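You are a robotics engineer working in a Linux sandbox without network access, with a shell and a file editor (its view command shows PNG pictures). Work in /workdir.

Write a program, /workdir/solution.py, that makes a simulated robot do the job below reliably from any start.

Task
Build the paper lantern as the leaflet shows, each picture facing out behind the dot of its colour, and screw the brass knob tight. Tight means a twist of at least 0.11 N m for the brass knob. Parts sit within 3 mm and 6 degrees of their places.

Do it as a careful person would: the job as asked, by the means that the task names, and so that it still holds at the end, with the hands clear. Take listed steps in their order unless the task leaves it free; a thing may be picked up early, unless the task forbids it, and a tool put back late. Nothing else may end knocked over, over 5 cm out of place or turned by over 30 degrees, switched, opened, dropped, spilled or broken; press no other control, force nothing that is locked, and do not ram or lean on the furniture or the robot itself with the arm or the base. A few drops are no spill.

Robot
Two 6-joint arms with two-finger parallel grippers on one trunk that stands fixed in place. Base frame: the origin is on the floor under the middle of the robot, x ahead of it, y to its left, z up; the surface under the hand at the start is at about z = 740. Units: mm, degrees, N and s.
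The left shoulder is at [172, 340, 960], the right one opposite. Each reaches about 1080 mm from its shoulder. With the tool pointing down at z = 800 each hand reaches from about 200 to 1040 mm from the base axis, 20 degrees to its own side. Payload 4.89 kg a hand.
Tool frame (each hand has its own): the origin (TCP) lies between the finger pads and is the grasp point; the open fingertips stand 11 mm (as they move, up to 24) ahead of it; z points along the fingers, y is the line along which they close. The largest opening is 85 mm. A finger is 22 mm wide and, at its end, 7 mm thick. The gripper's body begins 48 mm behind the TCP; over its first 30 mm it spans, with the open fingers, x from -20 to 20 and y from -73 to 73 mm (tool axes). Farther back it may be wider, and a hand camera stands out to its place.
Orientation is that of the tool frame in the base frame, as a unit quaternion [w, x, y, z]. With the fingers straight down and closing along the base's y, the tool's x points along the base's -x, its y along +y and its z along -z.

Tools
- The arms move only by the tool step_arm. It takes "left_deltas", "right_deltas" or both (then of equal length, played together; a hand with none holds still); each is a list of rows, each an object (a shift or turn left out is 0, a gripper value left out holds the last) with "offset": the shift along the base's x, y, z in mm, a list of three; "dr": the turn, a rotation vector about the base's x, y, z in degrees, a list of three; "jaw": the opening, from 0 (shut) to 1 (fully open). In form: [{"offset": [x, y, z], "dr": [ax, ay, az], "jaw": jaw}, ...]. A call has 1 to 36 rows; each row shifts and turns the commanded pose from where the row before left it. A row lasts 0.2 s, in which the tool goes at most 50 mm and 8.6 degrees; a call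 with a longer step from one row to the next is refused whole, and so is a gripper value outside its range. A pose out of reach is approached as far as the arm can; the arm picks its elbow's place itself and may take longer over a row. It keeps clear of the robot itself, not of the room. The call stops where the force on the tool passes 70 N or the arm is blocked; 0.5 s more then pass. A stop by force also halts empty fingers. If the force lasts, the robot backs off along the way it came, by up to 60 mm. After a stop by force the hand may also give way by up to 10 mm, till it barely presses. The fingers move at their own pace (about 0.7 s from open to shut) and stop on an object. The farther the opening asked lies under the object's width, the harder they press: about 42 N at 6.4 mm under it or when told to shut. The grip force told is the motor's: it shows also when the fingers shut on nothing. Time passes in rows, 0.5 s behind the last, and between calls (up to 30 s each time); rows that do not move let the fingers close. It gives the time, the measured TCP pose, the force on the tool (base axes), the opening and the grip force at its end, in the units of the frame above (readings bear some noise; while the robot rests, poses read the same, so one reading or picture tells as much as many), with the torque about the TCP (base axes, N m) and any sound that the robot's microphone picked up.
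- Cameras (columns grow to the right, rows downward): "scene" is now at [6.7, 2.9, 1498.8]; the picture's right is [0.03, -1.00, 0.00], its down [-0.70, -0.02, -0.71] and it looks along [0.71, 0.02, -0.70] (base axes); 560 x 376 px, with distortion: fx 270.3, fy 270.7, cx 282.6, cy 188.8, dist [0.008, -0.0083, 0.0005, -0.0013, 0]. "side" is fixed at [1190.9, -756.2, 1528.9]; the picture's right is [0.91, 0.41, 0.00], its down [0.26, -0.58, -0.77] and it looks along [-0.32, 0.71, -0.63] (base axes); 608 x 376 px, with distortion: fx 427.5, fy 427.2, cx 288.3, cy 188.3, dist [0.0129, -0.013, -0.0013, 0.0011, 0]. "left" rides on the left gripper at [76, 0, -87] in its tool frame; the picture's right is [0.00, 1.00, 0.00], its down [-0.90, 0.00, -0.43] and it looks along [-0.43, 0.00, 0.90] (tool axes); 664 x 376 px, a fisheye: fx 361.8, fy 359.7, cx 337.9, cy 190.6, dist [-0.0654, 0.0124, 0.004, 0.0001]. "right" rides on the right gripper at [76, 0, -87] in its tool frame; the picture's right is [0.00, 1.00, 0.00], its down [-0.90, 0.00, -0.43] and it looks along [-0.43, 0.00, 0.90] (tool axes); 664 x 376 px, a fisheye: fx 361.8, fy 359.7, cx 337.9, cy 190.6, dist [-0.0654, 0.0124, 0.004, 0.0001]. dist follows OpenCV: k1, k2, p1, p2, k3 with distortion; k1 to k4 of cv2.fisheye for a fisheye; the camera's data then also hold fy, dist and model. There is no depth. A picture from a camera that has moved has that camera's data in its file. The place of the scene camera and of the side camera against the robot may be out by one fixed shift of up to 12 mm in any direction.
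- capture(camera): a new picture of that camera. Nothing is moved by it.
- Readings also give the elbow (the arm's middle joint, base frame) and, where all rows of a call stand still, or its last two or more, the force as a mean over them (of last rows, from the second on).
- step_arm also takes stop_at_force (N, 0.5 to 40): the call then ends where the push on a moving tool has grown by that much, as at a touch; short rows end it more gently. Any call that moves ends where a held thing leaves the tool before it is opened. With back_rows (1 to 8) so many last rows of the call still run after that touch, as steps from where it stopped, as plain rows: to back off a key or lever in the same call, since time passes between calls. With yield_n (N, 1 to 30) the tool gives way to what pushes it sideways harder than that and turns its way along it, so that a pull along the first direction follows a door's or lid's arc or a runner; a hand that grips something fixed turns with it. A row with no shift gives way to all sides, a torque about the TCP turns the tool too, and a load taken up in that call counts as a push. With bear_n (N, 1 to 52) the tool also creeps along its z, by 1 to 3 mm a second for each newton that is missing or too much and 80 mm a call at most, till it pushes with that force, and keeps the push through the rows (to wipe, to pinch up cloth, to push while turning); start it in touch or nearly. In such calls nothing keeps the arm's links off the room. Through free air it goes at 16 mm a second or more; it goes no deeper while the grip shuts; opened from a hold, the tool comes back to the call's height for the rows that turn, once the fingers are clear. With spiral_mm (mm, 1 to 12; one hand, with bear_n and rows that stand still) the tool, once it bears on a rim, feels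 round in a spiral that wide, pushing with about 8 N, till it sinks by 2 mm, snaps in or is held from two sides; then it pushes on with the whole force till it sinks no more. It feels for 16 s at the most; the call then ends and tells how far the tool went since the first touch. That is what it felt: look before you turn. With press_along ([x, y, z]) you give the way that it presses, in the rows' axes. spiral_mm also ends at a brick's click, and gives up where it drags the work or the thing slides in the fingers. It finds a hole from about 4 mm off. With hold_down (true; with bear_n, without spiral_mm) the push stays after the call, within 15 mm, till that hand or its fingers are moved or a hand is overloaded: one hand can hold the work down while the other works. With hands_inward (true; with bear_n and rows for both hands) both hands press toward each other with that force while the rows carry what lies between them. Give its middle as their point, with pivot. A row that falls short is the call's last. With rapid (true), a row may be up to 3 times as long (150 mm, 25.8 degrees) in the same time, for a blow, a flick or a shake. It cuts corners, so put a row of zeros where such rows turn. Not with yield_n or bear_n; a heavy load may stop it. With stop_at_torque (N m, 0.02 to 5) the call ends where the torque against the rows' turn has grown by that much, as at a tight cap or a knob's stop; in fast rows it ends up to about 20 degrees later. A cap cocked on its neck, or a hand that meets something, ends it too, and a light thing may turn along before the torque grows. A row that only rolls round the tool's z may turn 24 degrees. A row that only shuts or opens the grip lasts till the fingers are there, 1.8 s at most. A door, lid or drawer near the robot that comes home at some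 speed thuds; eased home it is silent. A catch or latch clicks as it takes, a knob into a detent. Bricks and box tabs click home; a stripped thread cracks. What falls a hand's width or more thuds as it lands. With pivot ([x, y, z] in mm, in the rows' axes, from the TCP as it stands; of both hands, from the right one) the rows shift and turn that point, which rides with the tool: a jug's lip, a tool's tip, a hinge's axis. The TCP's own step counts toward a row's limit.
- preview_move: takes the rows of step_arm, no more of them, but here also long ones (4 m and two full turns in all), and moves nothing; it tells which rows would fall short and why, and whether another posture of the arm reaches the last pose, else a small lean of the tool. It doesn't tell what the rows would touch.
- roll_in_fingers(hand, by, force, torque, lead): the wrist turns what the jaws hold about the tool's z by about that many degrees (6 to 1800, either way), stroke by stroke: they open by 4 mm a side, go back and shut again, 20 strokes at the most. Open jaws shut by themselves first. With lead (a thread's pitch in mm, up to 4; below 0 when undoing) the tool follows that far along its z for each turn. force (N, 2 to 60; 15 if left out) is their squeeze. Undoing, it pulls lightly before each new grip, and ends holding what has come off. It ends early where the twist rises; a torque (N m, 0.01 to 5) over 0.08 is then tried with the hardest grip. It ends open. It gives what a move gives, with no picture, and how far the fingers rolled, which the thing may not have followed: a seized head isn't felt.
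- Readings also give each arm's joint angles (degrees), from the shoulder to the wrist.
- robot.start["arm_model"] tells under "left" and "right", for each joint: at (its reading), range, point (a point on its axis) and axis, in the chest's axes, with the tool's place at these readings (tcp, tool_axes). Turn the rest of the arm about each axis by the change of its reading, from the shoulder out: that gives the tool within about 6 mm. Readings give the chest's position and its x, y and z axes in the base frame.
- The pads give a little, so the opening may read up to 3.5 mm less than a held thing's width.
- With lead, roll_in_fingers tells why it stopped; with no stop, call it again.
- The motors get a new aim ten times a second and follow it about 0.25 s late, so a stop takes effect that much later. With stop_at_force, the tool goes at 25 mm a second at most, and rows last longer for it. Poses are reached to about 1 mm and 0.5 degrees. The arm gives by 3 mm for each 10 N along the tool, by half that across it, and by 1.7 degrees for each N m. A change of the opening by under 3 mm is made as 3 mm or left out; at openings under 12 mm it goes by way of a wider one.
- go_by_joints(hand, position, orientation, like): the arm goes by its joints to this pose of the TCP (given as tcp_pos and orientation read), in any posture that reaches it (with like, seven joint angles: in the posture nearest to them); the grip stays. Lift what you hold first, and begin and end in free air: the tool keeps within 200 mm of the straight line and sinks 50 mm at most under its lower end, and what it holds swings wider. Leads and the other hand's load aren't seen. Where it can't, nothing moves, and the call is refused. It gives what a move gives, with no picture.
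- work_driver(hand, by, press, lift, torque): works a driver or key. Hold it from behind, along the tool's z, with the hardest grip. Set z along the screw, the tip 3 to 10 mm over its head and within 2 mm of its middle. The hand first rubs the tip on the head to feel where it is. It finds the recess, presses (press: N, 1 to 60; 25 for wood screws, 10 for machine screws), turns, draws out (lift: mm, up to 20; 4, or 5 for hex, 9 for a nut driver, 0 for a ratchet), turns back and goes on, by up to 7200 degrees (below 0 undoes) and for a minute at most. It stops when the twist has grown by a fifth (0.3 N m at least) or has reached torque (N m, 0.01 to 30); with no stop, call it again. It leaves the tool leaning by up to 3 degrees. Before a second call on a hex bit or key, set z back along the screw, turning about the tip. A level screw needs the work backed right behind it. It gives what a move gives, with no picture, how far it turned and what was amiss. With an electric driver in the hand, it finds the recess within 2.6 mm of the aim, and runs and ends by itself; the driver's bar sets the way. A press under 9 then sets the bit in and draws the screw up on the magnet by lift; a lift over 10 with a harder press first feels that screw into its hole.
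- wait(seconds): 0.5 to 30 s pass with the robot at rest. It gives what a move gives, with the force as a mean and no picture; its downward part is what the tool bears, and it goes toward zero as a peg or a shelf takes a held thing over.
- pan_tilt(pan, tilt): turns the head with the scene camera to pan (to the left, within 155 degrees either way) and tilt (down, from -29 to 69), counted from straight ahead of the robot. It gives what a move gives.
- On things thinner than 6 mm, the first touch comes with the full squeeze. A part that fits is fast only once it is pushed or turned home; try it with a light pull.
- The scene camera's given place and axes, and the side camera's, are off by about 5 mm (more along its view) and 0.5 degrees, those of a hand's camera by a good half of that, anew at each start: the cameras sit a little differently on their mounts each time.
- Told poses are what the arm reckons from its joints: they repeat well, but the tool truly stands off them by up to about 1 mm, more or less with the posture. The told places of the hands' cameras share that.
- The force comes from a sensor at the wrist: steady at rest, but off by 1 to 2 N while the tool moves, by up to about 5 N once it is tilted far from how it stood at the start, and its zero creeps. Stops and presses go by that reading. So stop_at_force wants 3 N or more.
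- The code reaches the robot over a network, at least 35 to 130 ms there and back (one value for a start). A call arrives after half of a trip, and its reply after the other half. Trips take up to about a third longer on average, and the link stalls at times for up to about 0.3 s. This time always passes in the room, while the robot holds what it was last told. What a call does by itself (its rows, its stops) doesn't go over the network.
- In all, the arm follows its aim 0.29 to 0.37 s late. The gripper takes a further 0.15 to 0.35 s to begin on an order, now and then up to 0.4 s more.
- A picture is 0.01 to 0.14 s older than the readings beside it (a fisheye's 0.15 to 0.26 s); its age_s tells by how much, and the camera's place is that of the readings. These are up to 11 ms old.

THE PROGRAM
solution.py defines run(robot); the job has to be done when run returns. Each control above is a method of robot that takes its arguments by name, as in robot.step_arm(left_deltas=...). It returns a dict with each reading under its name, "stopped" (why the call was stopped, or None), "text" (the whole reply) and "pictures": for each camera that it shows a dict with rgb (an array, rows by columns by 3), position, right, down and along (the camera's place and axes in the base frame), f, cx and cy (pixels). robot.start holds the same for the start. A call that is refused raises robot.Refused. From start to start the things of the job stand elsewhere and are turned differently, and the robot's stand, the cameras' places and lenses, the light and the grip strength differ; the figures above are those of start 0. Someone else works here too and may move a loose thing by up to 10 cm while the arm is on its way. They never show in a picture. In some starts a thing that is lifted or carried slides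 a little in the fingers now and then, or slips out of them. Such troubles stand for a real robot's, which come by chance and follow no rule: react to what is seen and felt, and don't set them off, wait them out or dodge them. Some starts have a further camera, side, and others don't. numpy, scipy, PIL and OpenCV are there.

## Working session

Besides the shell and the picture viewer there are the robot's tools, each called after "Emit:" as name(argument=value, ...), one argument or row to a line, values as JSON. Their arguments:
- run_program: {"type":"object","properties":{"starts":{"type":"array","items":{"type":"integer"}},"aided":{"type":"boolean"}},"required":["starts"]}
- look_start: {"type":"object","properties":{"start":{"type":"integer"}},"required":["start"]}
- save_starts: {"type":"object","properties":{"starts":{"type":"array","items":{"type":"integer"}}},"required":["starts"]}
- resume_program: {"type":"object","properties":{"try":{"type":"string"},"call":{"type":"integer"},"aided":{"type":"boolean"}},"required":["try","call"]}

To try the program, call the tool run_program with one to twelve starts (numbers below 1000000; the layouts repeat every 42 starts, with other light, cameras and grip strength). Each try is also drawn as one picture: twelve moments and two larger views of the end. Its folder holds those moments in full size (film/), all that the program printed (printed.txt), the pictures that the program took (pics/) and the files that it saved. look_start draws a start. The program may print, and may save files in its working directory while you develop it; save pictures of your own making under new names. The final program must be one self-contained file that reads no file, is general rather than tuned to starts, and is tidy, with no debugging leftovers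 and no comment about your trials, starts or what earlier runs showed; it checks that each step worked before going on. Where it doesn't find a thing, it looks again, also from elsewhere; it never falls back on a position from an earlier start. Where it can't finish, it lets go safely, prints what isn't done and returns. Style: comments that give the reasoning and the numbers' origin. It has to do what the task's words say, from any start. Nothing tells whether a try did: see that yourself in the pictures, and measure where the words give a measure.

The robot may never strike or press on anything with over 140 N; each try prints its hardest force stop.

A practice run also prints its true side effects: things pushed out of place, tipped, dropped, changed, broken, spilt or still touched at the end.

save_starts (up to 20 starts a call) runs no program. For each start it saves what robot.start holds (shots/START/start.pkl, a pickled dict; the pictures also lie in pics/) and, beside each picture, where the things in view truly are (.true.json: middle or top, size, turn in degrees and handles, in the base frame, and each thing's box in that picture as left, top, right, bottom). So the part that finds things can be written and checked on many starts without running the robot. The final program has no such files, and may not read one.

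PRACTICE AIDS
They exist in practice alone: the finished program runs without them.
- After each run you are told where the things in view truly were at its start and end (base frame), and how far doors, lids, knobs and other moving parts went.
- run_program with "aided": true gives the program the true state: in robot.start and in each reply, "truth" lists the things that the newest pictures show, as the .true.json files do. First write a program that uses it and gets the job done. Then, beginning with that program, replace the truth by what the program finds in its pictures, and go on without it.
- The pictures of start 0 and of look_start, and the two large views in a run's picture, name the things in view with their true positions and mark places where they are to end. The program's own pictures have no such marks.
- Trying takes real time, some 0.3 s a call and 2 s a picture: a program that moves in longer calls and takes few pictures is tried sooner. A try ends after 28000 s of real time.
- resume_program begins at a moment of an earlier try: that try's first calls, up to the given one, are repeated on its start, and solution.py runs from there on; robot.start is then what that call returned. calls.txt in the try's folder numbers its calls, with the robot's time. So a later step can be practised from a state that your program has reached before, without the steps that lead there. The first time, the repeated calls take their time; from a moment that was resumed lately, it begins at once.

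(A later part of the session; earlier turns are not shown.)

```bash
cd /workdir; cat dev/src/30_vision.py
```

```text
# ----------------------------------------------------------------------------
# Vision: shapes are fitted to the edges in the pictures of the hand cameras
# ----------------------------------------------------------------------------

CORNERS = np.array(list(itertools.product((-1, 1), repeat=3)), float)
DIRECTIONS = 8
# Measured colours as log(red / green), log(blue / green) and log(green) against the table's: mean and spread.
MATERIALS = {
    "table": ((0.0, 0.01, -0.05), (0.03, 0.035, 0.3)),
    "slate": ((0.13, 0.22, -0.8), (0.04, 0.05, 0.4)),
    "dark wood": ((0.49, -0.08, -0.7), (0.07, 0.11, 0.45)),
    "holder": ((0.39, -0.14, 0.0), (0.04, 0.06, 0.25)),
    "pale wood": ((0.27, -0.08, 0.35), (0.04, 0.05, 0.25)),
    "white": ((0.18, 0.08, 0.45), (0.04, 0.05, 0.2)),
    "glass": ((0.09, 0.12, 0.22), (0.04, 0.05, 0.2)),
    "brass": ((0.35, -0.85, -0.15), (0.09, 0.28, 0.45)),
    "other": ((0.2, 0.0, -0.3), (0.3, 0.4, 0.8)),
}


def finger_blocks(gap):
    """Boxes (pose in the tool frame, half sizes) round the pads and the links behind them."""
    tip, half = fingertip(gap), gap / 2
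    return [(shift(0, s * (half + out), tip - back), np.array(size)) for s in (1, -1)
            for out, back, size in ((4, 20, (12, 5, 21)), (12, 43, (15, 12, 20)), (20, 58, (20, 19, 13)))]


class View:
    """A fisheye picture with the told poses of camera and tool, and the opening at that time."""

    def __init__(self, picture, hand):
        self.rgb = np.asarray(picture["rgb"])
        self.size = np.array(self.rgb.shape[1::-1])
        self.focal = np.array([picture["f"], picture["fy"]])
        self.centre = np.array([picture["cx"], picture["cy"]])
        self.dist = np.array(picture["dist"], float)
        self.told = shift(*picture["position"])
        u, _, vt = np.linalg.svd(np.array([picture["right"], picture["down"], picture["along"]]).T)
        self.told[:3, :3] = u @ vt
        self.hand, self.tool, self.gap, self.correction = hand, hand.told, hand.gap, hand.correction
        self.smooth = cv2.GaussianBlur(np.float32(self.rgb), (0, 0), 0.7)

    @property
    def pose(self):
        return self.correction @ self.hand.arm_error @ self.told @ self.hand.camera_error

    @property
    def blocks(self):
        tool = self.correction @ self.hand.arm_error @ self.tool
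        return [(tool @ T, half) for T, half in finger_blocks(self.gap)]

    def project(self, points):
        """Pixels of points in the camera's frame."""
        radius = np.hypot(points[..., 0], points[..., 1]) + 1e-9
        angle = np.arctan2(radius, points[..., 2])
        bent = angle * np.polyval([*self.dist[::-1], 1.0], angle ** 2)
        return points[..., :2] * (bent / radius)[..., None] * self.focal + self.centre

    def pixels(self, points):
        return self.project(apply(inv(self.pose), points))

    def rays(self, pixels):
        flat = (np.asarray(pixels, float) - self.centre) / self.focal
        bent = np.linalg.norm(flat, axis=-1, keepdims=True) + 1e-9
        angle = bent
        for _ in range(6):
            angle = bent / np.polyval([*self.dist[::-1], 1.0], angle ** 2)
        return np.concatenate([flat / bent * np.sin(angle), np.cos(angle)], -1) @ self.pose[:3, :3].T

    def on_level(self, pixels, z):
        rays, eye = self.rays(pixels), self.pose[:3, 3]
        return eye + rays * (z - eye[2]) / np.minimum(rays[..., 2:], -0.05)

    def inside(self, pixels, margin=4):
        return np.all((pixels >= margin) & (pixels <= self.size - 1 - margin), -1)

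    def shows(self, points, blocks=()):
        """Which points lie in the picture with no finger or block in front of them."""
        points = np.atleast_2d(points)
        result = self.inside(self.pixels(points))
        result[result] = ~hidden(points[result], self.pose[:3, 3], [*self.blocks, *blocks])
        return result

    def tints(self):
        """Colours against the green table's, which takes out the light and the camera's colour cast."""
        greenness = self.smooth[..., 1] - self.smooth[..., ::2].max(2)
        table = np.median(self.smooth[greenness >= min(5.0, np.percentile(greenness, 95))], 0)
        red, green, blue = np.log((self.smooth + 6) / (table + 6)).transpose(2, 0, 1)
        return np.stack([red - green, blue - green, green], -1)

    def materials(self):
        """How likely each pixel is to show each material."""
        odds = np.array([np.exp(-0.5 * (((self.tints - np.float32(mean)) / np.float32(spread)) ** 2).sum(2))
                         / np.prod(spread, dtype=np.float32) for mean, spread in MATERIALS.values()])
        return dict(zip(MATERIALS, (odds / (odds.sum(0) + 1e-9)).astype(np.float16)))

    def shares(self, points, materials):
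        """How likely each point is to show one of the materials."""
        u, v = np.clip(self.pixels(points) + 0.5, 0, self.size - 1).astype(int).T
        return sum(self.materials[name][v, u].astype(float) for name in materials)

    def edge_maps(self):
        """For each direction, how clearly (0 to 1) an edge with that normal passes near each pixel."""
        level = cv2.blur(self.smooth.mean(2), (5, 5))[..., None] + 30.0
        gx, gy = (cv2.Sobel(self.smooth, cv2.CV_32F, *order) / (8 * level) for order in ((1, 0), (0, 1)))
        a, b = (gx * gx - gy * gy).sum(2), 2 * (gx * gy).sum(2)
        strength = np.hypot(a, b) + 1e-9
        clear = strength / (strength + 0.05 ** 2)
        maps = []
        for angle in np.arange(DIRECTIONS) * 2 * np.pi / DIRECTIONS:
            match = np.maximum(a * np.cos(angle) + b * np.sin(angle), 0) / strength
            maps.append(cv2.GaussianBlur(clear * match ** 2, (0, 0), 1.0))
        return np.array(maps, np.float16)

    def edginess(self, pixels, normals):
        """How clearly an edge with its normal passes through each pixel; the pixels may come in many sets."""
        u, v = (np.clip(pixels[..., k] + 0.5, 0, self.size[k] - 1).astype(np.int32) for k in (0, 1))
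        direction = np.round(np.arctan2(normals[:, 1], normals[:, 0]) * DIRECTIONS / np.pi).astype(int)
        return self.edge_maps[direction % DIRECTIONS, v, u].astype(np.float32)

    def find_edges(self, pixels, normals, reach):
        """For each pixel, the offset along its normal to the best edge near it, and how clear that is."""
        steps = np.arange(-reach - 1.0, reach + 1.01, 0.5)
        along = normals[:, ::-1] * [1, -1]
        line = pixels[:, None] + steps[:, None] * normals[:, None]
        profile = np.mean([sample(self.smooth, line + k * along[:, None]) for k in (-1.2, 0, 1.2)], 0)
        slope = np.linalg.norm(profile[:, 2:] - profile[:, :-2], axis=-1)
        left, middle, right = slope[:, :-2], slope[:, 1:-1], slope[:, 2:]
        contrast = middle / (profile[:, 2:-2].mean(-1) + 30.0)
        clear = contrast ** 2 / (contrast ** 2 + 0.04 ** 2) * ((middle >= left) & (middle > right))
        offsets = steps[2:-2] + 0.25 * (right - left) / np.maximum(2 * middle - left - right, 1e-6)
        best = np.argmax(clear * np.exp(-0.5 * (steps[2:-2] / reach) ** 2), 1)[:, None]
        clear = np.take_along_axis(clear, best, 1)[:, 0]
        return np.where(clear > 0, np.take_along_axis(offsets, best, 1)[:, 0], 0.0), clear


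def sample(image, pixels):
    pixels = np.asarray(pixels, np.float32)
    return cv2.remap(image, pixels[..., 0], pixels[..., 1], cv2.INTER_CUBIC, borderMode=cv2.BORDER_REPLICATE)


def hidden(points, eye, blocks):
    """Which points have one of the boxes between them and the eye."""
    result, rays = np.zeros(len(points), bool), unit(points - eye)
    for T, half in blocks:
        # Only rays that pass through the ball round a box can meet it.
        middle = T[:3, 3] - eye
        near = np.flatnonzero((rays @ middle) ** 2 > middle @ middle - half @ half)
        if len(near):
            start = (points[near] - T[:3, 3]) @ T[:3, :3]
            way = (eye - points[near]) @ T[:3, :3] + 1e-9
            a, b = (-half - start) / way, (half - start) / way
            result[near] |= np.maximum(np.minimum(a, b).max(1), 0) < np.minimum(np.maximum(a, b).min(1), 1)
    return result


class Shape:
    """Short pieces of edge, each with the normals of the faces that meet in it, and boxes that hide them."""

    def __init__(self, spacing=3.0):
        self.spacing = spacing
        self.pieces = np.zeros((0, 4, 3))  # middle, span, two normals
        self.sharp = np.zeros(0, bool)
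        self.blocks = []

    def line(self, a, b, first, second, sharp=True):
        a, b = np.array(a, float), np.array(b, float)
        count = max(1, round(np.linalg.norm(b - a) / self.spacing))
        pieces = [(a + (k + 0.5) / count * (b - a), (b - a) / count, first, second) for k in range(count)]
        self.pieces = np.concatenate([self.pieces, np.array(pieces, float)])
        self.sharp = np.append(self.sharp, [sharp] * count)
        return self

    def mark(self, corners, normal=UP):
        """A closed outline on a flat face."""
        for a, b in zip(corners, np.roll(corners, 1, 0)):
            self.line(a, b, normal, normal)
        return self

    def box(self, half_x, half_y, low, high, x=0.0, y=0.0):
        middle, half = np.array([x, y, (low + high) / 2]), np.array([half_x, half_y, (high - low) / 2])
        for along, first, second in (np.roll(np.eye(3), k, 0) for k in range(3)):
            for s, t in itertools.product((1, -1), repeat=2):
                edge = middle + (s * first + t * second) * half
                self.line(edge - along * half, edge + along * half, s * first, t * second)
        return self.block(half_x, half_y, low, high, x, y)

    def block(self, half_x, half_y, low, high, x=0.0, y=0.0):
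        # A little smaller than the thing, so that it does not hide the edges on its own surface.
        self.blocks.append((shift(x, y, (low + high) / 2), np.array([half_x, half_y, (high - low) / 2]) - 0.15))
        return self

    def lathe(self, profile, sectors=40):
        """A turned body; the profile (radius, height) runs from the bottom round the outside to the top."""
        profile = np.array(profile, float)
        normals = unit(np.diff(profile, axis=0)[:, ::-1] * [1, -1])
        step = 2 * np.pi / sectors

        def swung(pair, angle):
            return pair[0] * np.cos(angle), pair[0] * np.sin(angle), pair[1]

        for angle in np.arange(sectors) * step:
            for a, b, normal in zip(profile, profile[1:], normals):
                if abs(normal[0]) > 0.1:
                    self.line(swung(a, angle), swung(b, angle), swung(normal, angle - step / 2),
                              swung(normal, angle + step / 2), sharp=False)
            for a, below, above in zip(profile[1:], normals, normals[1:]):
                self.line(swung(a, angle - step / 2), swung(a, angle + step / 2), swung(below, angle),
                          swung(above, angle), sharp=below @ above < 0.5)
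        return self

    def add(self, other, T):
        pieces = other.pieces @ T[:3, :3].T
        pieces[:, 0] += T[:3, 3]
        self.pieces = np.concatenate([self.pieces, pieces])
        self.sharp = np.append(self.sharp, other.sharp)
        self.blocks += [(T @ B, half) for B, half in other.blocks]
        return self

    def outline(self, view, into_camera, blocks=()):
        """The pieces that a view shows: points in the shape's frame, pixels, normals and lengths in the picture."""
        eye = inv(into_camera)[:3, 3]
        front = np.einsum("nkj,nj->nk", self.pieces[:, 2:], eye - self.pieces[:, 0]) > 0
        pieces = self.pieces[(front[:, 0] != front[:, 1]) | (front[:, 0] & self.sharp)]
        from_world = inv(view.pose @ into_camera)
        blocks = self.blocks + [(from_world @ T, half) for T, half in [*view.blocks, *blocks]]
        pixels = view.project(apply(into_camera, pieces[:, 0]))
        keep = view.inside(pixels) & ~hidden(pieces[:, 0], eye, blocks)
        pieces, pixels = pieces[keep], pixels[keep]
        span = view.project(apply(into_camera, pieces[:, 0] + pieces[:, 1])) - pixels
        return pieces[:, 0], pixels, unit(span[:, ::-1] * [1, -1]), np.linalg.norm(span, axis=1)


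def rectangle(half_x, half_y, z, x=0.0, y=0.0):
    return [(x + s * half_x, y + t * half_y, z) for s, t in ((1, 1), (-1, 1), (-1, -1), (1, -1))]


def circle(radius, z, x=0.0, y=0.0, count=16):
    # The corners lie a little outside, so that the middles of the sides lie on the circle.
    radius /= np.cos(np.pi / count)
    return [(x + radius * np.cos(a), y + radius * np.sin(a), z) for a in np.arange(count) * 2 * np.pi / count]


def sweep(shape, views, poses, reach, blocks=()):
    """Shift each pose by up to reach along x and y; gives the one that lies best on edges."""
    nearest = min(np.linalg.norm(view.pose[:3, 3] - poses[0][:3, 3]) / view.focal[0] for view in views)
    steps = np.linspace(-reach, reach, 2 * int(reach / (2 * nearest)) + 3)  # about two pixels apart
    grid = np.array(list(itertools.product(steps, steps)), np.float32)
    best = poses[0], 0.0
    for T in poses:
        total, weight = np.zeros(len(grid)), 30.0
        for view in views:
            points, pixels, normals, lengths = shape.outline(view, inv(view.pose) @ T, blocks)
            chosen = np.random.default_rng(0).permutation(len(points))[:120]
            if len(chosen) < 8:
                continue
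            points, pixels, normals, lengths = apply(T, points[chosen]), pixels[chosen], normals[chosen], lengths[chosen]
            slopes = np.array([view.pixels(points + axis) - pixels for axis in np.eye(2, 3)], np.float32)
            total += view.edginess(pixels.astype(np.float32) + np.tensordot(grid, slopes, 1), normals) @ lengths
            weight += lengths.sum()
        total *= 1 - 0.15 * (grid ** 2).sum(1) / reach ** 2  # of two fits that are as good, the nearer wins
        if total.max() / weight > best[1]:
            best = shift(*grid[total.argmax()]) @ T, total.max() / weight
    return best[0]


def adjust(shape, views, place, spreads, blocks=(), reaches=(3.0, 2.0, 1.5, 1.5)):
    """Find the values for which place(values, view), the shape's pose in the camera's frame, lies on edges.

    spreads says how far each value may be expected to lie from zero. Also gives
    their support: the share of the visible outline that has an edge on it."""
    spreads = np.array(spreads, float)
    values, free = np.zeros(len(spreads)), np.flatnonzero(spreads)
    for reach in reaches:
        rows = [np.zeros((0, len(free) + 4))]
        for view in views:
            points, pixels, normals, lengths = shape.outline(view, place(values, view), blocks)
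            if len(points):
                slopes = [((view.project(apply(place(values + 0.05 * np.eye(len(values))[k], view), points))
                            - pixels) * normals).sum(1) / 0.05 for k in free]
                # An edge is good to 0.45 pixels, and closer than 200 mm the shapes' own errors show.
                # Such errors run along whole edges: a long outline tells no more than 20 single points.
                slack = max(1.0, 200 / np.median(np.linalg.norm(apply(place(values, view), points), axis=1)))
                offsets, clear = view.find_edges(pixels, normals, reach * slack)
                worth = 20 * lengths / (lengths.sum() + 200) / 0.45 ** 2
                rows.append(np.column_stack([*np.divide([*slopes, offsets], slack), clear, lengths, worth]))
        rows = np.concatenate(rows)
        slopes, (offsets, clear, lengths, worth) = rows[:, :-4], rows[:, -4:].T
        change = np.zeros(len(free))
        for scale in np.linspace(0.5 * reach, 0.5, 5):
            weights = clear * worth / (1 + ((offsets - slopes @ change) / scale) ** 2)
            change = np.linalg.solve(slopes.T * weights @ slopes + np.diag(spreads[free] ** -2),
                                     slopes.T * weights @ offsets - values[free] / spreads[free] ** 2)
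        values[free] += change
    on_edge = clear * (np.abs(offsets - slopes @ change) < 1.0)
    return values, on_edge @ lengths / (lengths.sum() + 10.0)


def small_move(values):
    return shift(*values[:3]) @ turn(*values[3:6])


def refine(shape, views, T, spreads, blocks=(), about=None, **options):
    """Fit a pose, shifting and turning it in its own frame or in the frame `about`; gives pose and support."""
    about = T if about is None else about
    rest = inv(about) @ T
    values, support = adjust(shape, views, lambda values, view: inv(view.pose) @ about @ small_move(values) @ rest,
                             spreads, blocks, **options)
    return about @ small_move(values) @ rest, support
```

```bash
cd /workdir; cat dev/src/40_shapes.py
```

```text
# ----------------------------------------------------------------------------
# The kit. Sizes are measured in close pictures; each origin is the middle of the thing's underside.
# ----------------------------------------------------------------------------

PITCH = 48.0  # from the lantern's axis to the middle of a side
BASE_TOP = 17.5
SOCKET_DEPTH = 10.5
DOT = (58.6, 0.0, BASE_TOP + 0.5)
QUARTERS = [turn(z=a) for a in (0, 90, 180, 270)]
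SOCKETS = [T @ shift(-PITCH, -PITCH, 7) for T in QUARTERS]  # in the base's frame; grooves face the next posts
POST_SLOTS = [shift(0, y, 7) for y in (-75, -25, 25, 75)]  # in the holder's frame
PANEL_SLOTS = [shift(x, 0, 6) for x in (-54, 54)]
BOARD = shift(0, -21.5, 135) @ turn(x=-30)  # the middle of the leaflet's face on its stand
# A knob on its side rests on collar and bulb, its tip 13 degrees down along x.
KNOB_LYING = shift(z=11.2) @ turn(y=103) @ turn(z=180) @ shift(z=-16.5)


class Kind:
    """What is known of a kind of thing.

    solids (pose, half sizes, round or not) cover it. patches (height over the
    table, materials, distance to the outline) tell how it looks from above when
    it rests there in the pose `rest`; that look repeats after `period` degrees."""

    def __init__(self, name, shape, solids, patches=(), period=90, rest=np.eye(4)):
        self.name, self.shape, self.solids = name, shape, solids
        self.patches, self.period, self.rest = patches, period, rest
        self.radius = max(np.abs(apply(T, CORNERS * half)[:, :2]).max() for T, half, _ in solids)


def cuboid(half_x, half_y, low, high, x=0.0, y=0.0, is_round=False):
    return shift(x, y, (low + high) / 2), np.array([half_x, half_y, (high - low) / 2]), is_round


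def cylinder(radius, low, high):
    return cuboid(radius, radius, low, high, is_round=True)


def oblong(half_x, half_y):
    return lambda x, y: np.maximum(abs(x) - half_x, abs(y) - half_y)


def repeated(shape, turns=QUARTERS):
    return functools.reduce(lambda whole, T: whole.add(shape, T), turns, Shape())


def base_kind():
    shape = repeated(Shape().mark(rectangle(6, 6, BASE_TOP, PITCH, PITCH)).mark(circle(5.55, DOT[2], DOT[0])))
    shape.box(66, 66, 2, BASE_TOP).lathe([(0, BASE_TOP), (23.3, BASE_TOP), (23.3, 25.5), (19.7, 25.5), (19.7, 25)])
    return Kind("base", shape, [cuboid(66, 66, 0, BASE_TOP), cylinder(23.3, 0, 25.5)],
                [(BASE_TOP, ["slate"], oblong(66, 66))])


def leaflet_kind():
    shape = Shape(8.0).add(Shape(8.0).box(210, 1.5, -150, 150, y=1.5), BOARD)
    solids = [(BOARD @ shift(y=1.5), np.array([210, 2, 150]), False), cuboid(168, 97, 0, 6), cuboid(125, 55, 0, 110, y=42),
              cuboid(125, 30, 0, 230, y=52)]
    # Only the board's lower edge lies in the same place on the table from wherever it is seen.
    edge = (5, ["white"], lambda x, y: np.where(y < -66, np.maximum(abs(x) - 210, -96 - y), np.inf))
    return Kind("leaflet", shape, solids, [edge], 360)


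def post_kind(grooves=QUARTERS[:2]):
    """Its grooves face along its x and y; tenons stand out at both ends."""
    groove = Shape().mark([(9, 2.7, 16), (9, 2.7, 121), (9, -2.7, 121), (9, -2.7, 16)], (1, 0, 0))
    shape = repeated(groove, grooves).box(8.9, 8.9, 11, 121).box(5, 5, 2, 11).box(4.5, 4.5, 121, 127)
    return Kind("post", shape.mark(rectangle(2.4, 2.4, 130)).block(3, 3, 127, 130),
                [cuboid(9, 9, 0, 121), cuboid(4.5, 4.5, 121, 130)], period=360)


def panel_kind():
    """Its picture faces along its -y."""
    window = Shape().mark([(36.3, 2.1, 12), (36.3, 2.1, 96), (-36.3, 2.1, 96), (-36.3, 2.1, 12)], (0, 1, 0))
    shape = repeated(window, QUARTERS[::2]).box(42.5, 2.1, 0, 107.6)
    return Kind("panel", shape, [cuboid(42.5, 2.1, 0, 108)], period=360)


def frame_kind():
    side = Shape().mark(rectangle(5, 5, 10.5, PITCH, PITCH)).block(11, 60, 0, 10.5, 49)
    for x, s in ((60, 1), (38, -1)):
        side.line((x, -x, 10.5), (x, x, 10.5), UP, (s, 0, 0)).line((x, -x, 0), (x, x, 0), -UP, (s, 0, 0))
    return Kind("frame", repeated(side), [(T @ shift(49, 0, 5.5), np.array([11, 60, 5.5]), False) for T in QUARTERS],
                [(10.5, ["dark wood"], lambda x, y: abs(np.maximum(abs(x), abs(y)) - 49) - 11)])


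def lid_kind():
    slots = Shape()
    for x in (22, 28, 34):
        slots.mark(rectangle(1.15, 14, 12, x))
    shape = repeated(slots).box(42, 42, 7.3, 12).box(13, 13, 12, 25).lathe([(2.9, 25), (2.9, 34), (0, 34)], 12)
    return Kind("lid", shape, [cuboid(42, 42, 0, 12), cuboid(13, 13, 12, 25), cylinder(3, 25, 35)],
                [(12, ["pale wood"], oblong(42, 42))])


def knob_kind(rest, period):
    shape = repeated(Shape().block(8.7, 8.7, 0, 12).block(5.5, 5.5, 18, 26), [np.eye(4), turn(z=45)])
    shape.add(Shape(2.0).lathe([(0, 0), (12.4, 0), (12.4, 12), (4.5, 12), (4.8, 14), (8.6, 18), (10.2, 21),
                                (9.3, 24), (7.7, 27), (4, 30), (0, 33)], 28), np.eye(4))
    return Kind("knob", shape, [cylinder(12.4, 0, 12), cylinder(10, 12, 33)],
                [(12, ["brass"], lambda x, y: np.hypot(x, y) - 13)], period, rest)


BASE, LEAFLET, POST, PANEL, FRAME, LID = (make() for make in (base_kind, leaflet_kind, post_kind, panel_kind,
                                                              frame_kind, lid_kind))
PLAIN_POST = post_kind(grooves=())  # stands for a post until its grooves have been seen
KNOB, LYING_KNOB = knob_kind(np.eye(4), 0), knob_kind(KNOB_LYING, 360)
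CANDLE = Kind("candle", Shape().lathe([(0, 0), (19.1, 0), (19.1, 31), (18.8, 31.7), (18.1, 32), (0, 32)])
              .block(13, 13, 0, 32),
              [cylinder(19, 0, 32), cylinder(4, 32, 50)], [(32, ["white"], lambda x, y: np.hypot(x, y) - 19)], 0)
CHIMNEY = Kind("chimney", Shape().lathe([(24.2, 0), (27.5, 0), (27.5, 66), (24.2, 66), (24.2, 65)]),
               [cylinder(27.5, 0, 66)], [(66, ["glass", "white"], lambda x, y: abs(np.hypot(x, y) - 25.8) - 2.5)], 0)
POST_HOLDER = Kind("post holder", Shape().box(22.3, 101, 0, 15.2), [cuboid(22.3, 101, 0, 15.2)],
                   [(15, ["holder", "pale wood", "dark wood"], oblong(22, 101)),
                    (110, ["dark wood"], lambda x, y: np.maximum(abs(x), abs(abs(abs(y) - 50) - 25)) - 9)], 180)
PANEL_HOLDER = Kind("panel holder", Shape().box(109, 24.2, 0, 25.5), [cuboid(109, 24.2, 0, 25.5)],
                    [(25.5, ["holder", "pale wood"], oblong(109, 24))], 180)
# For each holder: the parts that it takes, its slots and their depth.
HOLDERS = {POST_HOLDER: (POST, POST_SLOTS, 8.2), PANEL_HOLDER: (PANEL, PANEL_SLOTS, 19.5)}


def filled(holder, parts):
    """The kind of a holder with these parts (kind, pose in the holder's frame) standing in it."""
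    shape = Shape().add(holder.shape, np.eye(4))
    for kind, T in parts:
        shape.add(kind.shape, T)
    return Kind(holder.name, shape, holder.solids, holder.patches, holder.period)


# ----------------------------------------------------------------------------
# Finding things on the table
# ----------------------------------------------------------------------------

CELL = 3.0
TABLE_AREA = (200, 1350, -700, 700)  # what the hands can reach, and the leaflet behind it


def likely_places(kind, views, blocks, area, count):
    """The places where the pictures, laid out on the table, best match the kind's patches of colour."""
    x, y = np.meshgrid(np.arange(*area[:2], CELL), np.arange(*area[2:], CELL), indexing="ij")
    plans = []
    for z, materials, _ in kind.patches:
        points = np.stack([x.ravel(), y.ravel(), np.full(x.size, TABLE + z)], -1)
        total, number = np.zeros(x.size), np.full(x.size, 0.15)
        for view in views:
            seen = view.shows(points, blocks)
            total[seen] += view.shares(points[seen], materials)
            number[seen] += 1
        plans.append((total / number).reshape(x.shape).astype(np.float32))
    cells = int(1.42 * kind.radius / CELL) + 6
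    across = CELL * (np.mgrid[-cells:cells + 1, -cells:cells + 1].transpose(1, 2, 0) @ np.eye(2, 3))
    yaws = np.arange(0, kind.period, 4.0) if kind.radius > 35 else [0.0]
    scores = np.zeros((len(yaws), *x.shape), np.float32)
    for k, yaw in enumerate(yaws):
        for plan, (_, _, distance) in zip(plans, kind.patches):
            gap = distance(*apply(turn(z=-yaw), across).transpose(2, 0, 1)[:2])
            inside, around = gap < 0, (gap > 4) & (gap < 14)
            scores[k] += cv2.filter2D(plan, -1, inside / inside.sum() - around / around.sum()) / len(plans)
    best, places = scores.max(0), []
    for _ in range(count):
        i, j = np.unravel_index(best.argmax(), best.shape)
        places.append((standing(x[i, j], y[i, j], TABLE, yaws[scores[:, i, j].argmax()]), best[i, j]))
        best[np.hypot(x - x[i, j], y - y[i, j]) < max(0.5 * kind.radius, 20)] = -1
    return places


def settle(kind, views, T, reach, turns, blocks):
    """From a rough place on the table (before the kind's rest pose) to the fitted pose and its support."""
    views = [view for view in views if view.inside(view.pixels(T[:3, 3]), -150)]
    if not views:
        return T @ kind.rest, 0.0
    pose = sweep(kind.shape, views, [T @ turn(z=a) @ kind.rest for a in turns], reach, blocks)
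    return refine(kind.shape, views, pose, [3, 3, 0, 0, 0, 3 * (kind.period > 0)], blocks, pose @ inv(kind.rest))


def find(kind, views, blocks=(), area=TABLE_AREA):
    """The pose at which colours and edges speak most for a thing of this kind, and how much (0 to 1)."""
    turns = [0] if not kind.period else range(0, 360, 15) if kind.radius < 35 else (-3, -1.5, 0, 1.5, 3)
    places = likely_places(kind, views, blocks, area, 5)
    best = places[0][0], 0.0
    for T, colour in places:
        if colour > max(best[1], 0.08):
            pose, support = settle(kind, views, T, 6 + 0.12 * kind.radius, turns, blocks)
            best = max(best, (pose, colour * support), key=lambda option: option[1])
    return best
```

```bash
cd /workdir; cat dev/src/50_bench.py dev/src/60_grips.py
```

```text
# ----------------------------------------------------------------------------
# The hands, and what is known to stand on the table
# ----------------------------------------------------------------------------

OPEN = 85.0
LOW_THINGS = TABLE + 55  # free travel stays above this, so a small part that was moved unseen is not hit


class Lost(Trouble):
    """A part is not in the fingers, or not where it was last seen."""


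class Hand:
    """An arm with its gripper and camera, and their latest readings."""

    def __init__(self, robot, name):
        self.robot, self.name, self.arm = robot, name, Arm(name)
        # The told poses are off: the camera's on its mount, the arm's as a whole, and with its posture.
        self.camera_error, self.arm_error, self.correction = np.eye(4), np.eye(4), np.eye(4)
        self.parking = shift(330, 430 * self.arm.side, 1130) @ fingers_down()  # high up beside the trunk
        self.load, self.grip = None, None  # the thing in the fingers, and the tool's pose in its frame
        self.read(robot.start)

    def read(self, reply):
        w, x, y, z = reply[f"{self.name}_orientation"]
        self.told = shift(*reply[f"{self.name}_tcp_pos"])
        self.told[:3, :3] = Rotation.from_quat([x, y, z, w]).as_matrix()
        self.joints = np.delete(reply[f"{self.name}_joint angles"], 2)
        self.gap = reply[f"{self.name}_finger_gap"]
        self.torque = np.array(reply[f"{self.name}_wrist_torque"])

    @property
    def pose(self):
        return self.correction @ self.arm_error @ self.told

    def play(self, rows, **options):
        """Run rows in calls of the greatest length; gives why they were stopped, or None."""
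        for first in range(0, len(rows), 36):
            reply = self.robot.step_arm(**{f"{self.name}_deltas": rows[first:first + 36]}, **options)
            self.read(reply)
            if self.load:
                self.load.pose = self.pose @ inv(self.grip)
                if not self.holds(self.load):
                    thing, self.load = self.load, None
                    raise Lost(f"the {thing.name} has left the fingers")
            if reply["stopped"]:
                return reply["stopped"]
        return None

    def holds(self, thing):
        """Whether the opening is the thing's width; the pads give by up to 3.5 mm."""
        return -min(3.8, thing.kind.width / 2) < self.gap - thing.kind.width < 2.5

    def rows(self, poses, step=45.0, angle=8.0):
        """Rows that lead through the poses; they start from the measured pose, which takes out its error."""
        rows = []
        for A, B in zip([self.pose, *poses], poses):
            count = int(max(np.divide(apart(A, B), (step, angle)))) + 1
            rows += [{"offset": list((B[:3, 3] - A[:3, 3]) / count), "dr": list(rotvec(B @ inv(A)) / count)}
                     for _ in range(count)]
        return rows

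    def move(self, *poses, step=45.0, opening=None):
        """Go through free air, and come to rest for a picture."""
        rows = self.rows(poses, step) + [{}, {}]
        if opening is not None:
            rows[0]["jaw"] = opening / OPEN
        stopped = self.play(rows)
        if stopped or apart(self.pose, poses[-1])[0] > 12:
            raise Trouble(f"the {self.name} arm did not get through: {stopped}")

    def feel(self, T, step, force):
        """Go straight to a pose unless something is touched; gives whether it was."""
        return bool(self.play(self.rows([T], step, 2.0) + [{}], stop_at_force=force))

    def rise(self, by):
        self.move(shift(z=by) @ self.pose, step=12)

    def jaw(self, opening):
        self.play([{"jaw": opening / OPEN}])

    def look(self):
        return View(self.robot.capture(camera=self.name)["pictures"][self.name], self)

    def balls(self, opening=0.0):
        balls = [hand_balls(max(self.gap, opening))]
        for T, half, _ in self.load.kind.solids if self.load else ():
            filling = box_balls(half)
            balls.append(np.c_[apply(inv(self.grip) @ T, filling[:, :3]), filling[:, 3]])
        return np.concatenate(balls)


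# Where a thing can be put: its pose there, how deep it sinks into the fit, and the things that form the fit.
Place = collections.namedtuple("Place", "pose entry supports")


class Thing:
    def __init__(self, kind, pose, place=None):
        self.kind, self.pose, self.name = kind, pose, kind.name
        self.place = place or Place(pose, 0.0, ())

    @property
    def solids(self):
        return [(self.pose @ T, half, is_round) for T, half, is_round in self.kind.solids]

    @property
    def blocks(self):
        return [(self.pose @ T, half) for T, half in self.kind.shape.blocks]

    @property
    def heights(self):
        """Its lowest and its highest point."""
        z = [apply(T, CORNERS * half)[:, 2] for T, half, _ in self.solids]
        return np.min(z), np.max(z)


def slab(top):
    return cuboid(750, 900, 0, top, x=950)


def aimed(point, distance, heading, lean, sideways=0.0):
    """The tool pose from which the camera sees a point at that distance, in the middle or so far aside."""
    T = fingers_down(heading, lean)
    return shift(*point - apply(T @ CAMERA_MOUNT @ turn(y=sideways), (0, 0, distance))) @ T


class Bench:
    """The two hands and the things round them. One hand works while the other is parked."""

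    def __init__(self, robot):
        self.hands = [Hand(robot, "left"), Hand(robot, "right")]
        self.things = []
        self.walls = []
        self.unknown = []  # solids that stand for what has not been looked at yet
        self.views = []  # the pictures of the table as it was found

    def all(self, *kinds):
        return [thing for thing in self.things if thing.kind in kinds]

    def blocks(self, *without):
        return [block for thing in self.things if thing not in without for block in thing.blocks]

    def room(self, hand, *without, floor=TABLE - 1.5):
        other = self.hands[hand is self.hands[0]]
        solids = [solid for thing in self.things if thing not in without for solid in thing.solids]
        return Room([slab(floor), *self.walls, *self.unknown, *solids],
                    other.arm.balls(other.arm.joints(other.parking), hand_balls(OPEN))[0])

    def way(self, hand, T, opening=0.0):
        """Tool poses along a free way to T, or None. It leaves and enters tight spots from straight above."""
        room, balls = self.room(hand, hand.load, floor=LOW_THINGS), hand.balls(opening)
        up = way_up(hand.arm, hand.pose, balls, room) or [hand.joints]
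        down = way_up(hand.arm, T, balls, room)[::-1]
        across = find_path(hand.arm, up[-1], down[0], balls, room) if down else None
        if across is None:
            return None
        corners, poses = up + across + down[1:], []
        for a, b in zip(corners, corners[1:]):
            distance, angle = apart(*hand.arm.forward([a, b])[0])
            count = int(max(np.abs(b - a).max() / 7, distance / 38, angle / 7)) + 2
            poses += list(hand.arm.forward(np.linspace(a, b, count))[0][1:])
        return poses[:-1] + [T]

    def park(self, hand):
        if apart(hand.pose, hand.parking)[0] > 20:
            way = self.way(hand, hand.parking)
            if way is None:
                raise Trouble(f"the {hand.name} arm finds no free way back")
            hand.move(*way)

    def travel(self, hand, T, opening=None):
        """Take a hand to a pose round all that is known; gives whether there was a way."""
        self.park(self.hands[hand is self.hands[0]])
        hand.correction = np.eye(4)
        way = self.way(hand, T, opening or 0.0)
        if way:
            hand.move(*way, opening=opening)
        return bool(way)

    def viewpoints(self, hand, poses):
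        """Those of the poses that the open hand reaches with room to spare."""
        reached = [(T, q) for T in poses for q in [hand.arm.joints(T)] if q is not None]
        if not reached:
            return []
        balls = hand.arm.balls([q for _, q in reached], hand_balls(OPEN))
        gaps = self.room(hand, floor=LOW_THINGS).clearance(balls)
        return [T for (T, _), gap in zip(reached, gaps) if gap > 25]

    def look_at(self, points, normals, distance, *without, tried=()):
        """A picture from where the most of these surface points show most squarely, and not as in those tried."""
        blocks, options = self.blocks(*without), []
        poses = [aimed(points.mean(0), *aim) for aim in itertools.product(
            (distance, 1.3 * distance), range(0, 360, 20), (-40, -25, -10, 5, 20, 35), (-20, 0, 20))]
        for hand in self.hands:
            for T in self.viewpoints(hand, poses):
                camera = T @ CAMERA_MOUNT
                if all(np.linalg.norm(view.pose[:3, 3] - camera[:3, 3]) > 70 for view in tried):
                    x, y, z = apply(inv(camera), points).T
                    # The picture spans about 50 degrees to each side and 29 up and down.
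                    seen = (abs(x) < z) & (abs(y) < 0.48 * z) & ~hidden(
                        points, camera[:3, 3], blocks + [(T @ B, half) for B, half in finger_blocks(OPEN)])
                    facing = np.clip((unit(camera[:3, 3] - points) * normals).sum(1), 0, 0.7)
                    effort = 1 + apart(hand.pose, T)[0] / 4000 + apart(hand.pose, T)[1] / 1000
                    options.append((np.sum(seen * facing / np.sqrt(abs(z))) / effort, hand, T))
        for _, hand, T in sorted(options, key=lambda option: -option[0])[:20]:
            if self.travel(hand, T, OPEN):
                return hand.look()
        raise Trouble("no camera can be brought to look at " + str(np.round(points.mean(0))))
# ----------------------------------------------------------------------------
# Choosing a hand and a grip
# ----------------------------------------------------------------------------

Grip = collections.namedtuple("Grip", "pose cost blind")
Plan = collections.namedtuple("Plan", "cost hand grip goal place")
NO_PLAN = Plan(np.inf, None, None, None, None)
ROUND, SQUARE = range(0, 360, 20), range(0, 360, 90)


def pinch(width, low, lean):
    """The tool's pose in a thing's frame, with the pads over its axis and their lowest corner at the height low."""
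    back = 9.0  # the pads bear this far behind the tips
    height = low + back * np.cos(np.radians(lean)) + 11 * abs(np.sin(np.radians(lean)))
    return shift(z=height) @ fingers_down(0, lean) @ shift(z=back - fingertip(width))


def handle(kind, width, squeeze, spare, low, headings, most_lean, offsets=(0,), spots=(np.eye(4),), best_lean=0):
    """The jaws shut to squeeze under the thing's width and open to spare over it.

    A lean or an offset along the heading buys reach at some cost. Leaning back hides the
    thing's lower end from the camera, which costs more where it has to be fitted in."""
    kind.width, kind.shut, kind.opening = width, max(width - squeeze, 0), width + spare
    kind.grips = [Grip(spot @ turn(z=heading) @ shift(offset) @ pinch(width, low, lean),
                       ((lean - best_lean) / 20) ** 2 + 3 * abs(offset) / kind.radius, (min(lean, 0) / 10) ** 2)
                  for spot in spots for heading in headings for offset in offsets
                  for lean in range(-most_lean, most_lean + 1, 5)]


# The fingers stay above the candle's ring; they take posts and panels by their upper ends,
# the frame by one bar, the lid by its boss and the knob by its collar. With some lean, the
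# camera sees the lower end of a post or panel from the side, which tells better if it has slid.
handle(CANDLE, 38, 6, 24, 14, ROUND, 50, (0, -6))
handle(CHIMNEY, 55, 5, 24, 38, ROUND, 50, (0, -6))
handle(POST, 18, 8, 13, 90, SQUARE, 45, best_lean=10)
handle(PANEL, 4.2, 5, 16, 86, (0, 180), 60, (0, -12, 12), best_lean=15)
handle(FRAME, 22, 8, 20, 1.5, (0, 180), 45, (0, -22, 22), [T @ shift(0, 49) for T in QUARTERS])
handle(LID, 26, 8, 20, 13.5, SQUARE, 50)
handle(KNOB, 24.8, 8, 18, 2, ROUND, 35)
handle(LYING_KNOB, 24.8, 8, 18, 2, (), 0)
# On its side the knob is taken from over its tip, with the fingertips 6 mm past its axis. The
# least angle to that axis, 68 degrees, leaves the fingers' corners 1 mm over the table.
LYING_KNOB.grips = [Grip(shift(-6, 0, 7) @ fingers_down(0, -angle) @ shift(z=-fingertip(24.8)), abs(angle - 103) / 30,
                         (angle - 68) / 6) for angle in range(68, 135, 5)]


def strain(hand, room, poses, opening):
    """What it costs to stand at these poses with that opening: near the joints' ends, or near other things."""
    joints = [hand.arm.joints(T) for T in poses]
    if any(q is None for q in joints):
        return np.inf
    balls = hand.arm.balls(joints, hand_balls(opening))
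    gap = np.min(room.gaps(balls) / np.clip(balls[..., 3] / 12, 1, 4))  # links want more room than fingers
    spare = np.minimum(joints - JOINT_LOW, JOINT_HIGH - joints).min()
    return np.inf if gap < 1 else 6 / gap + 3 * max(1 - spare / 20, 0) ** 2 + abs(joints[0][5]) / 300


def headroom(thing, grip, entry=0.0):
    """How far the tool rises to take its open fingers, or the thing, clear of the place where the thing rests."""
    tips = apply(thing.pose @ grip, [(x, 0, fingertip(thing.kind.opening)) for x in (-11, 11)])[:, 2].min()
    low, high = thing.heights
    return max(high + 14 - tips, LOW_THINGS + 8 - min(low, tips), entry + 15)


class Planner:
    """Plans for one thing among the others as they stand; each tool pose is judged only once."""

    def __init__(self, bench, thing):
        self.kind, self.known = thing.kind, {}
        self.rooms = {hand: bench.room(hand, thing) for hand in bench.hands}
        self.grips = sorted(thing.kind.grips, key=lambda grip: grip.cost)

    def cost_at(self, hand, pose, grip, entry):
        tool = pose @ grip
        key = hand, entry, *np.round(tool[:3], 2).ravel()
            self.known[key] = np.inf
            if hand.arm.joints(tool) is not None:
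                rise = headroom(Thing(self.kind, pose), grip, entry)
                line = [shift(z=z) @ tool for z in (0, rise, rise / 2, 12)]
                self.known[key] = strain(hand, self.rooms[hand], line, self.kind.opening)

    def plan(self, start, place, most=np.inf):
        """The least costly hand, grip and goal for a straight lift from one place and a straight descent into another."""
        best, goals = NO_PLAN, variants(self.kind, place)
        for (grip, cost, blind), hand in itertools.product(self.grips, self.rooms):
            cost += blind * (place.entry > 0)
            if cost < most:
                cost += self.cost_at(hand, start.pose, grip, start.entry)
            for goal in goals:
                if cost < most and cost + self.cost_at(hand, goal, grip, place.entry) < most:
                    best = Plan(cost + self.cost_at(hand, goal, grip, place.entry), hand, grip, goal, place)
                    most = best.cost
        return best


def variants(kind, place):
    """The poses in a place in which a thing of this kind looks the same."""
    pose = place.pose
    upright = kind is LYING_KNOB and tilt_of(pose) < 45
    return [shift(*pose[:3, 3]) @ turn(z=a) @ shift(*-pose[:3, 3]) @ pose
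            for a in range(0, 360, 20 if upright else kind.period or 20)]


def slots_of(holder):
    _, slots, depth = HOLDERS[holder.kind]
    return [Place(holder.pose @ T, depth, (holder,)) for T in slots]


def sockets_of(base):
    return [Place(base.pose @ T, SOCKET_DEPTH, (base,)) for T in SOCKETS]


def stopovers(bench, thing):
    """Places to put a thing down so as to take it anew: free slots and sockets, or free spots of table."""
    if thing.kind in (POST, PANEL):
        places = [place for holder in bench.all(*HOLDERS) if HOLDERS[holder.kind][0] is thing.kind
                  for place in slots_of(holder)] + sockets_of(*bench.all(BASE)) * (thing.kind is POST)
        return [place._replace(pose=place.pose @ T) for place in places
                for T in (QUARTERS if thing.kind is POST else QUARTERS[::2])
                if all(apart(place.pose, other.pose)[0] > 20 for other in bench.all(thing.kind) if other is not thing)]
    spots = np.array([(x, y, TABLE + 10) for x in range(450, 851, 25) for y in range(-450, 451, 25)], float)
    balls = np.c_[spots, np.zeros(len(spots))][:, None]
    gaps = bench.room(bench.hands[0], thing, floor=0).clearance(balls) - 1.42 * thing.kind.radius
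    # Roomy spots at an easy distance from the robot come first, and among those the nearer ones.
    merit = (np.minimum(gaps, 110) - 0.3 * abs(spots[:, 0] - 650)
             - 0.05 * np.linalg.norm(spots - thing.pose[:3, 3], axis=1))
    places = []
    while len(places) < 6 and merit[gaps > 30].max(initial=-np.inf) > -np.inf:
        spot = spots[np.where(gaps > 30, merit, -np.inf).argmax()]
        places.append(spot)
        merit[np.linalg.norm(spots - spot, axis=1) < 120] = -np.inf
    return [Place(standing(x, y, TABLE, yaw) @ thing.kind.rest, 0.0, ()) for x, y, _ in places
            for yaw in range(0, thing.kind.period or 1, 45)]


def choose(bench, thing, seat, later=()):
    """The plan for a thing's next move: to its seat, or to a stopover where that makes it much easier.

    later holds the things that will stand in the lantern by the time this one goes in."""
    now, start = Planner(bench, thing), thing.place._replace(pose=thing.pose)
    bench.things += later
    then, places = Planner(bench, thing), stopovers(bench, thing)
    del bench.things[len(bench.things) - len(later):]
    best = then.plan(start, seat)
    most = best.cost - 6  # a second pick is worth as much as a lean of 50 degrees
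    for place in places:
        second = then.plan(place, seat, most)
        if second.hand:
            first = now.plan(start, place, most - second.cost)
            if first.hand:
                best, most = first, first.cost + second.cost - 0.5
    return best
```

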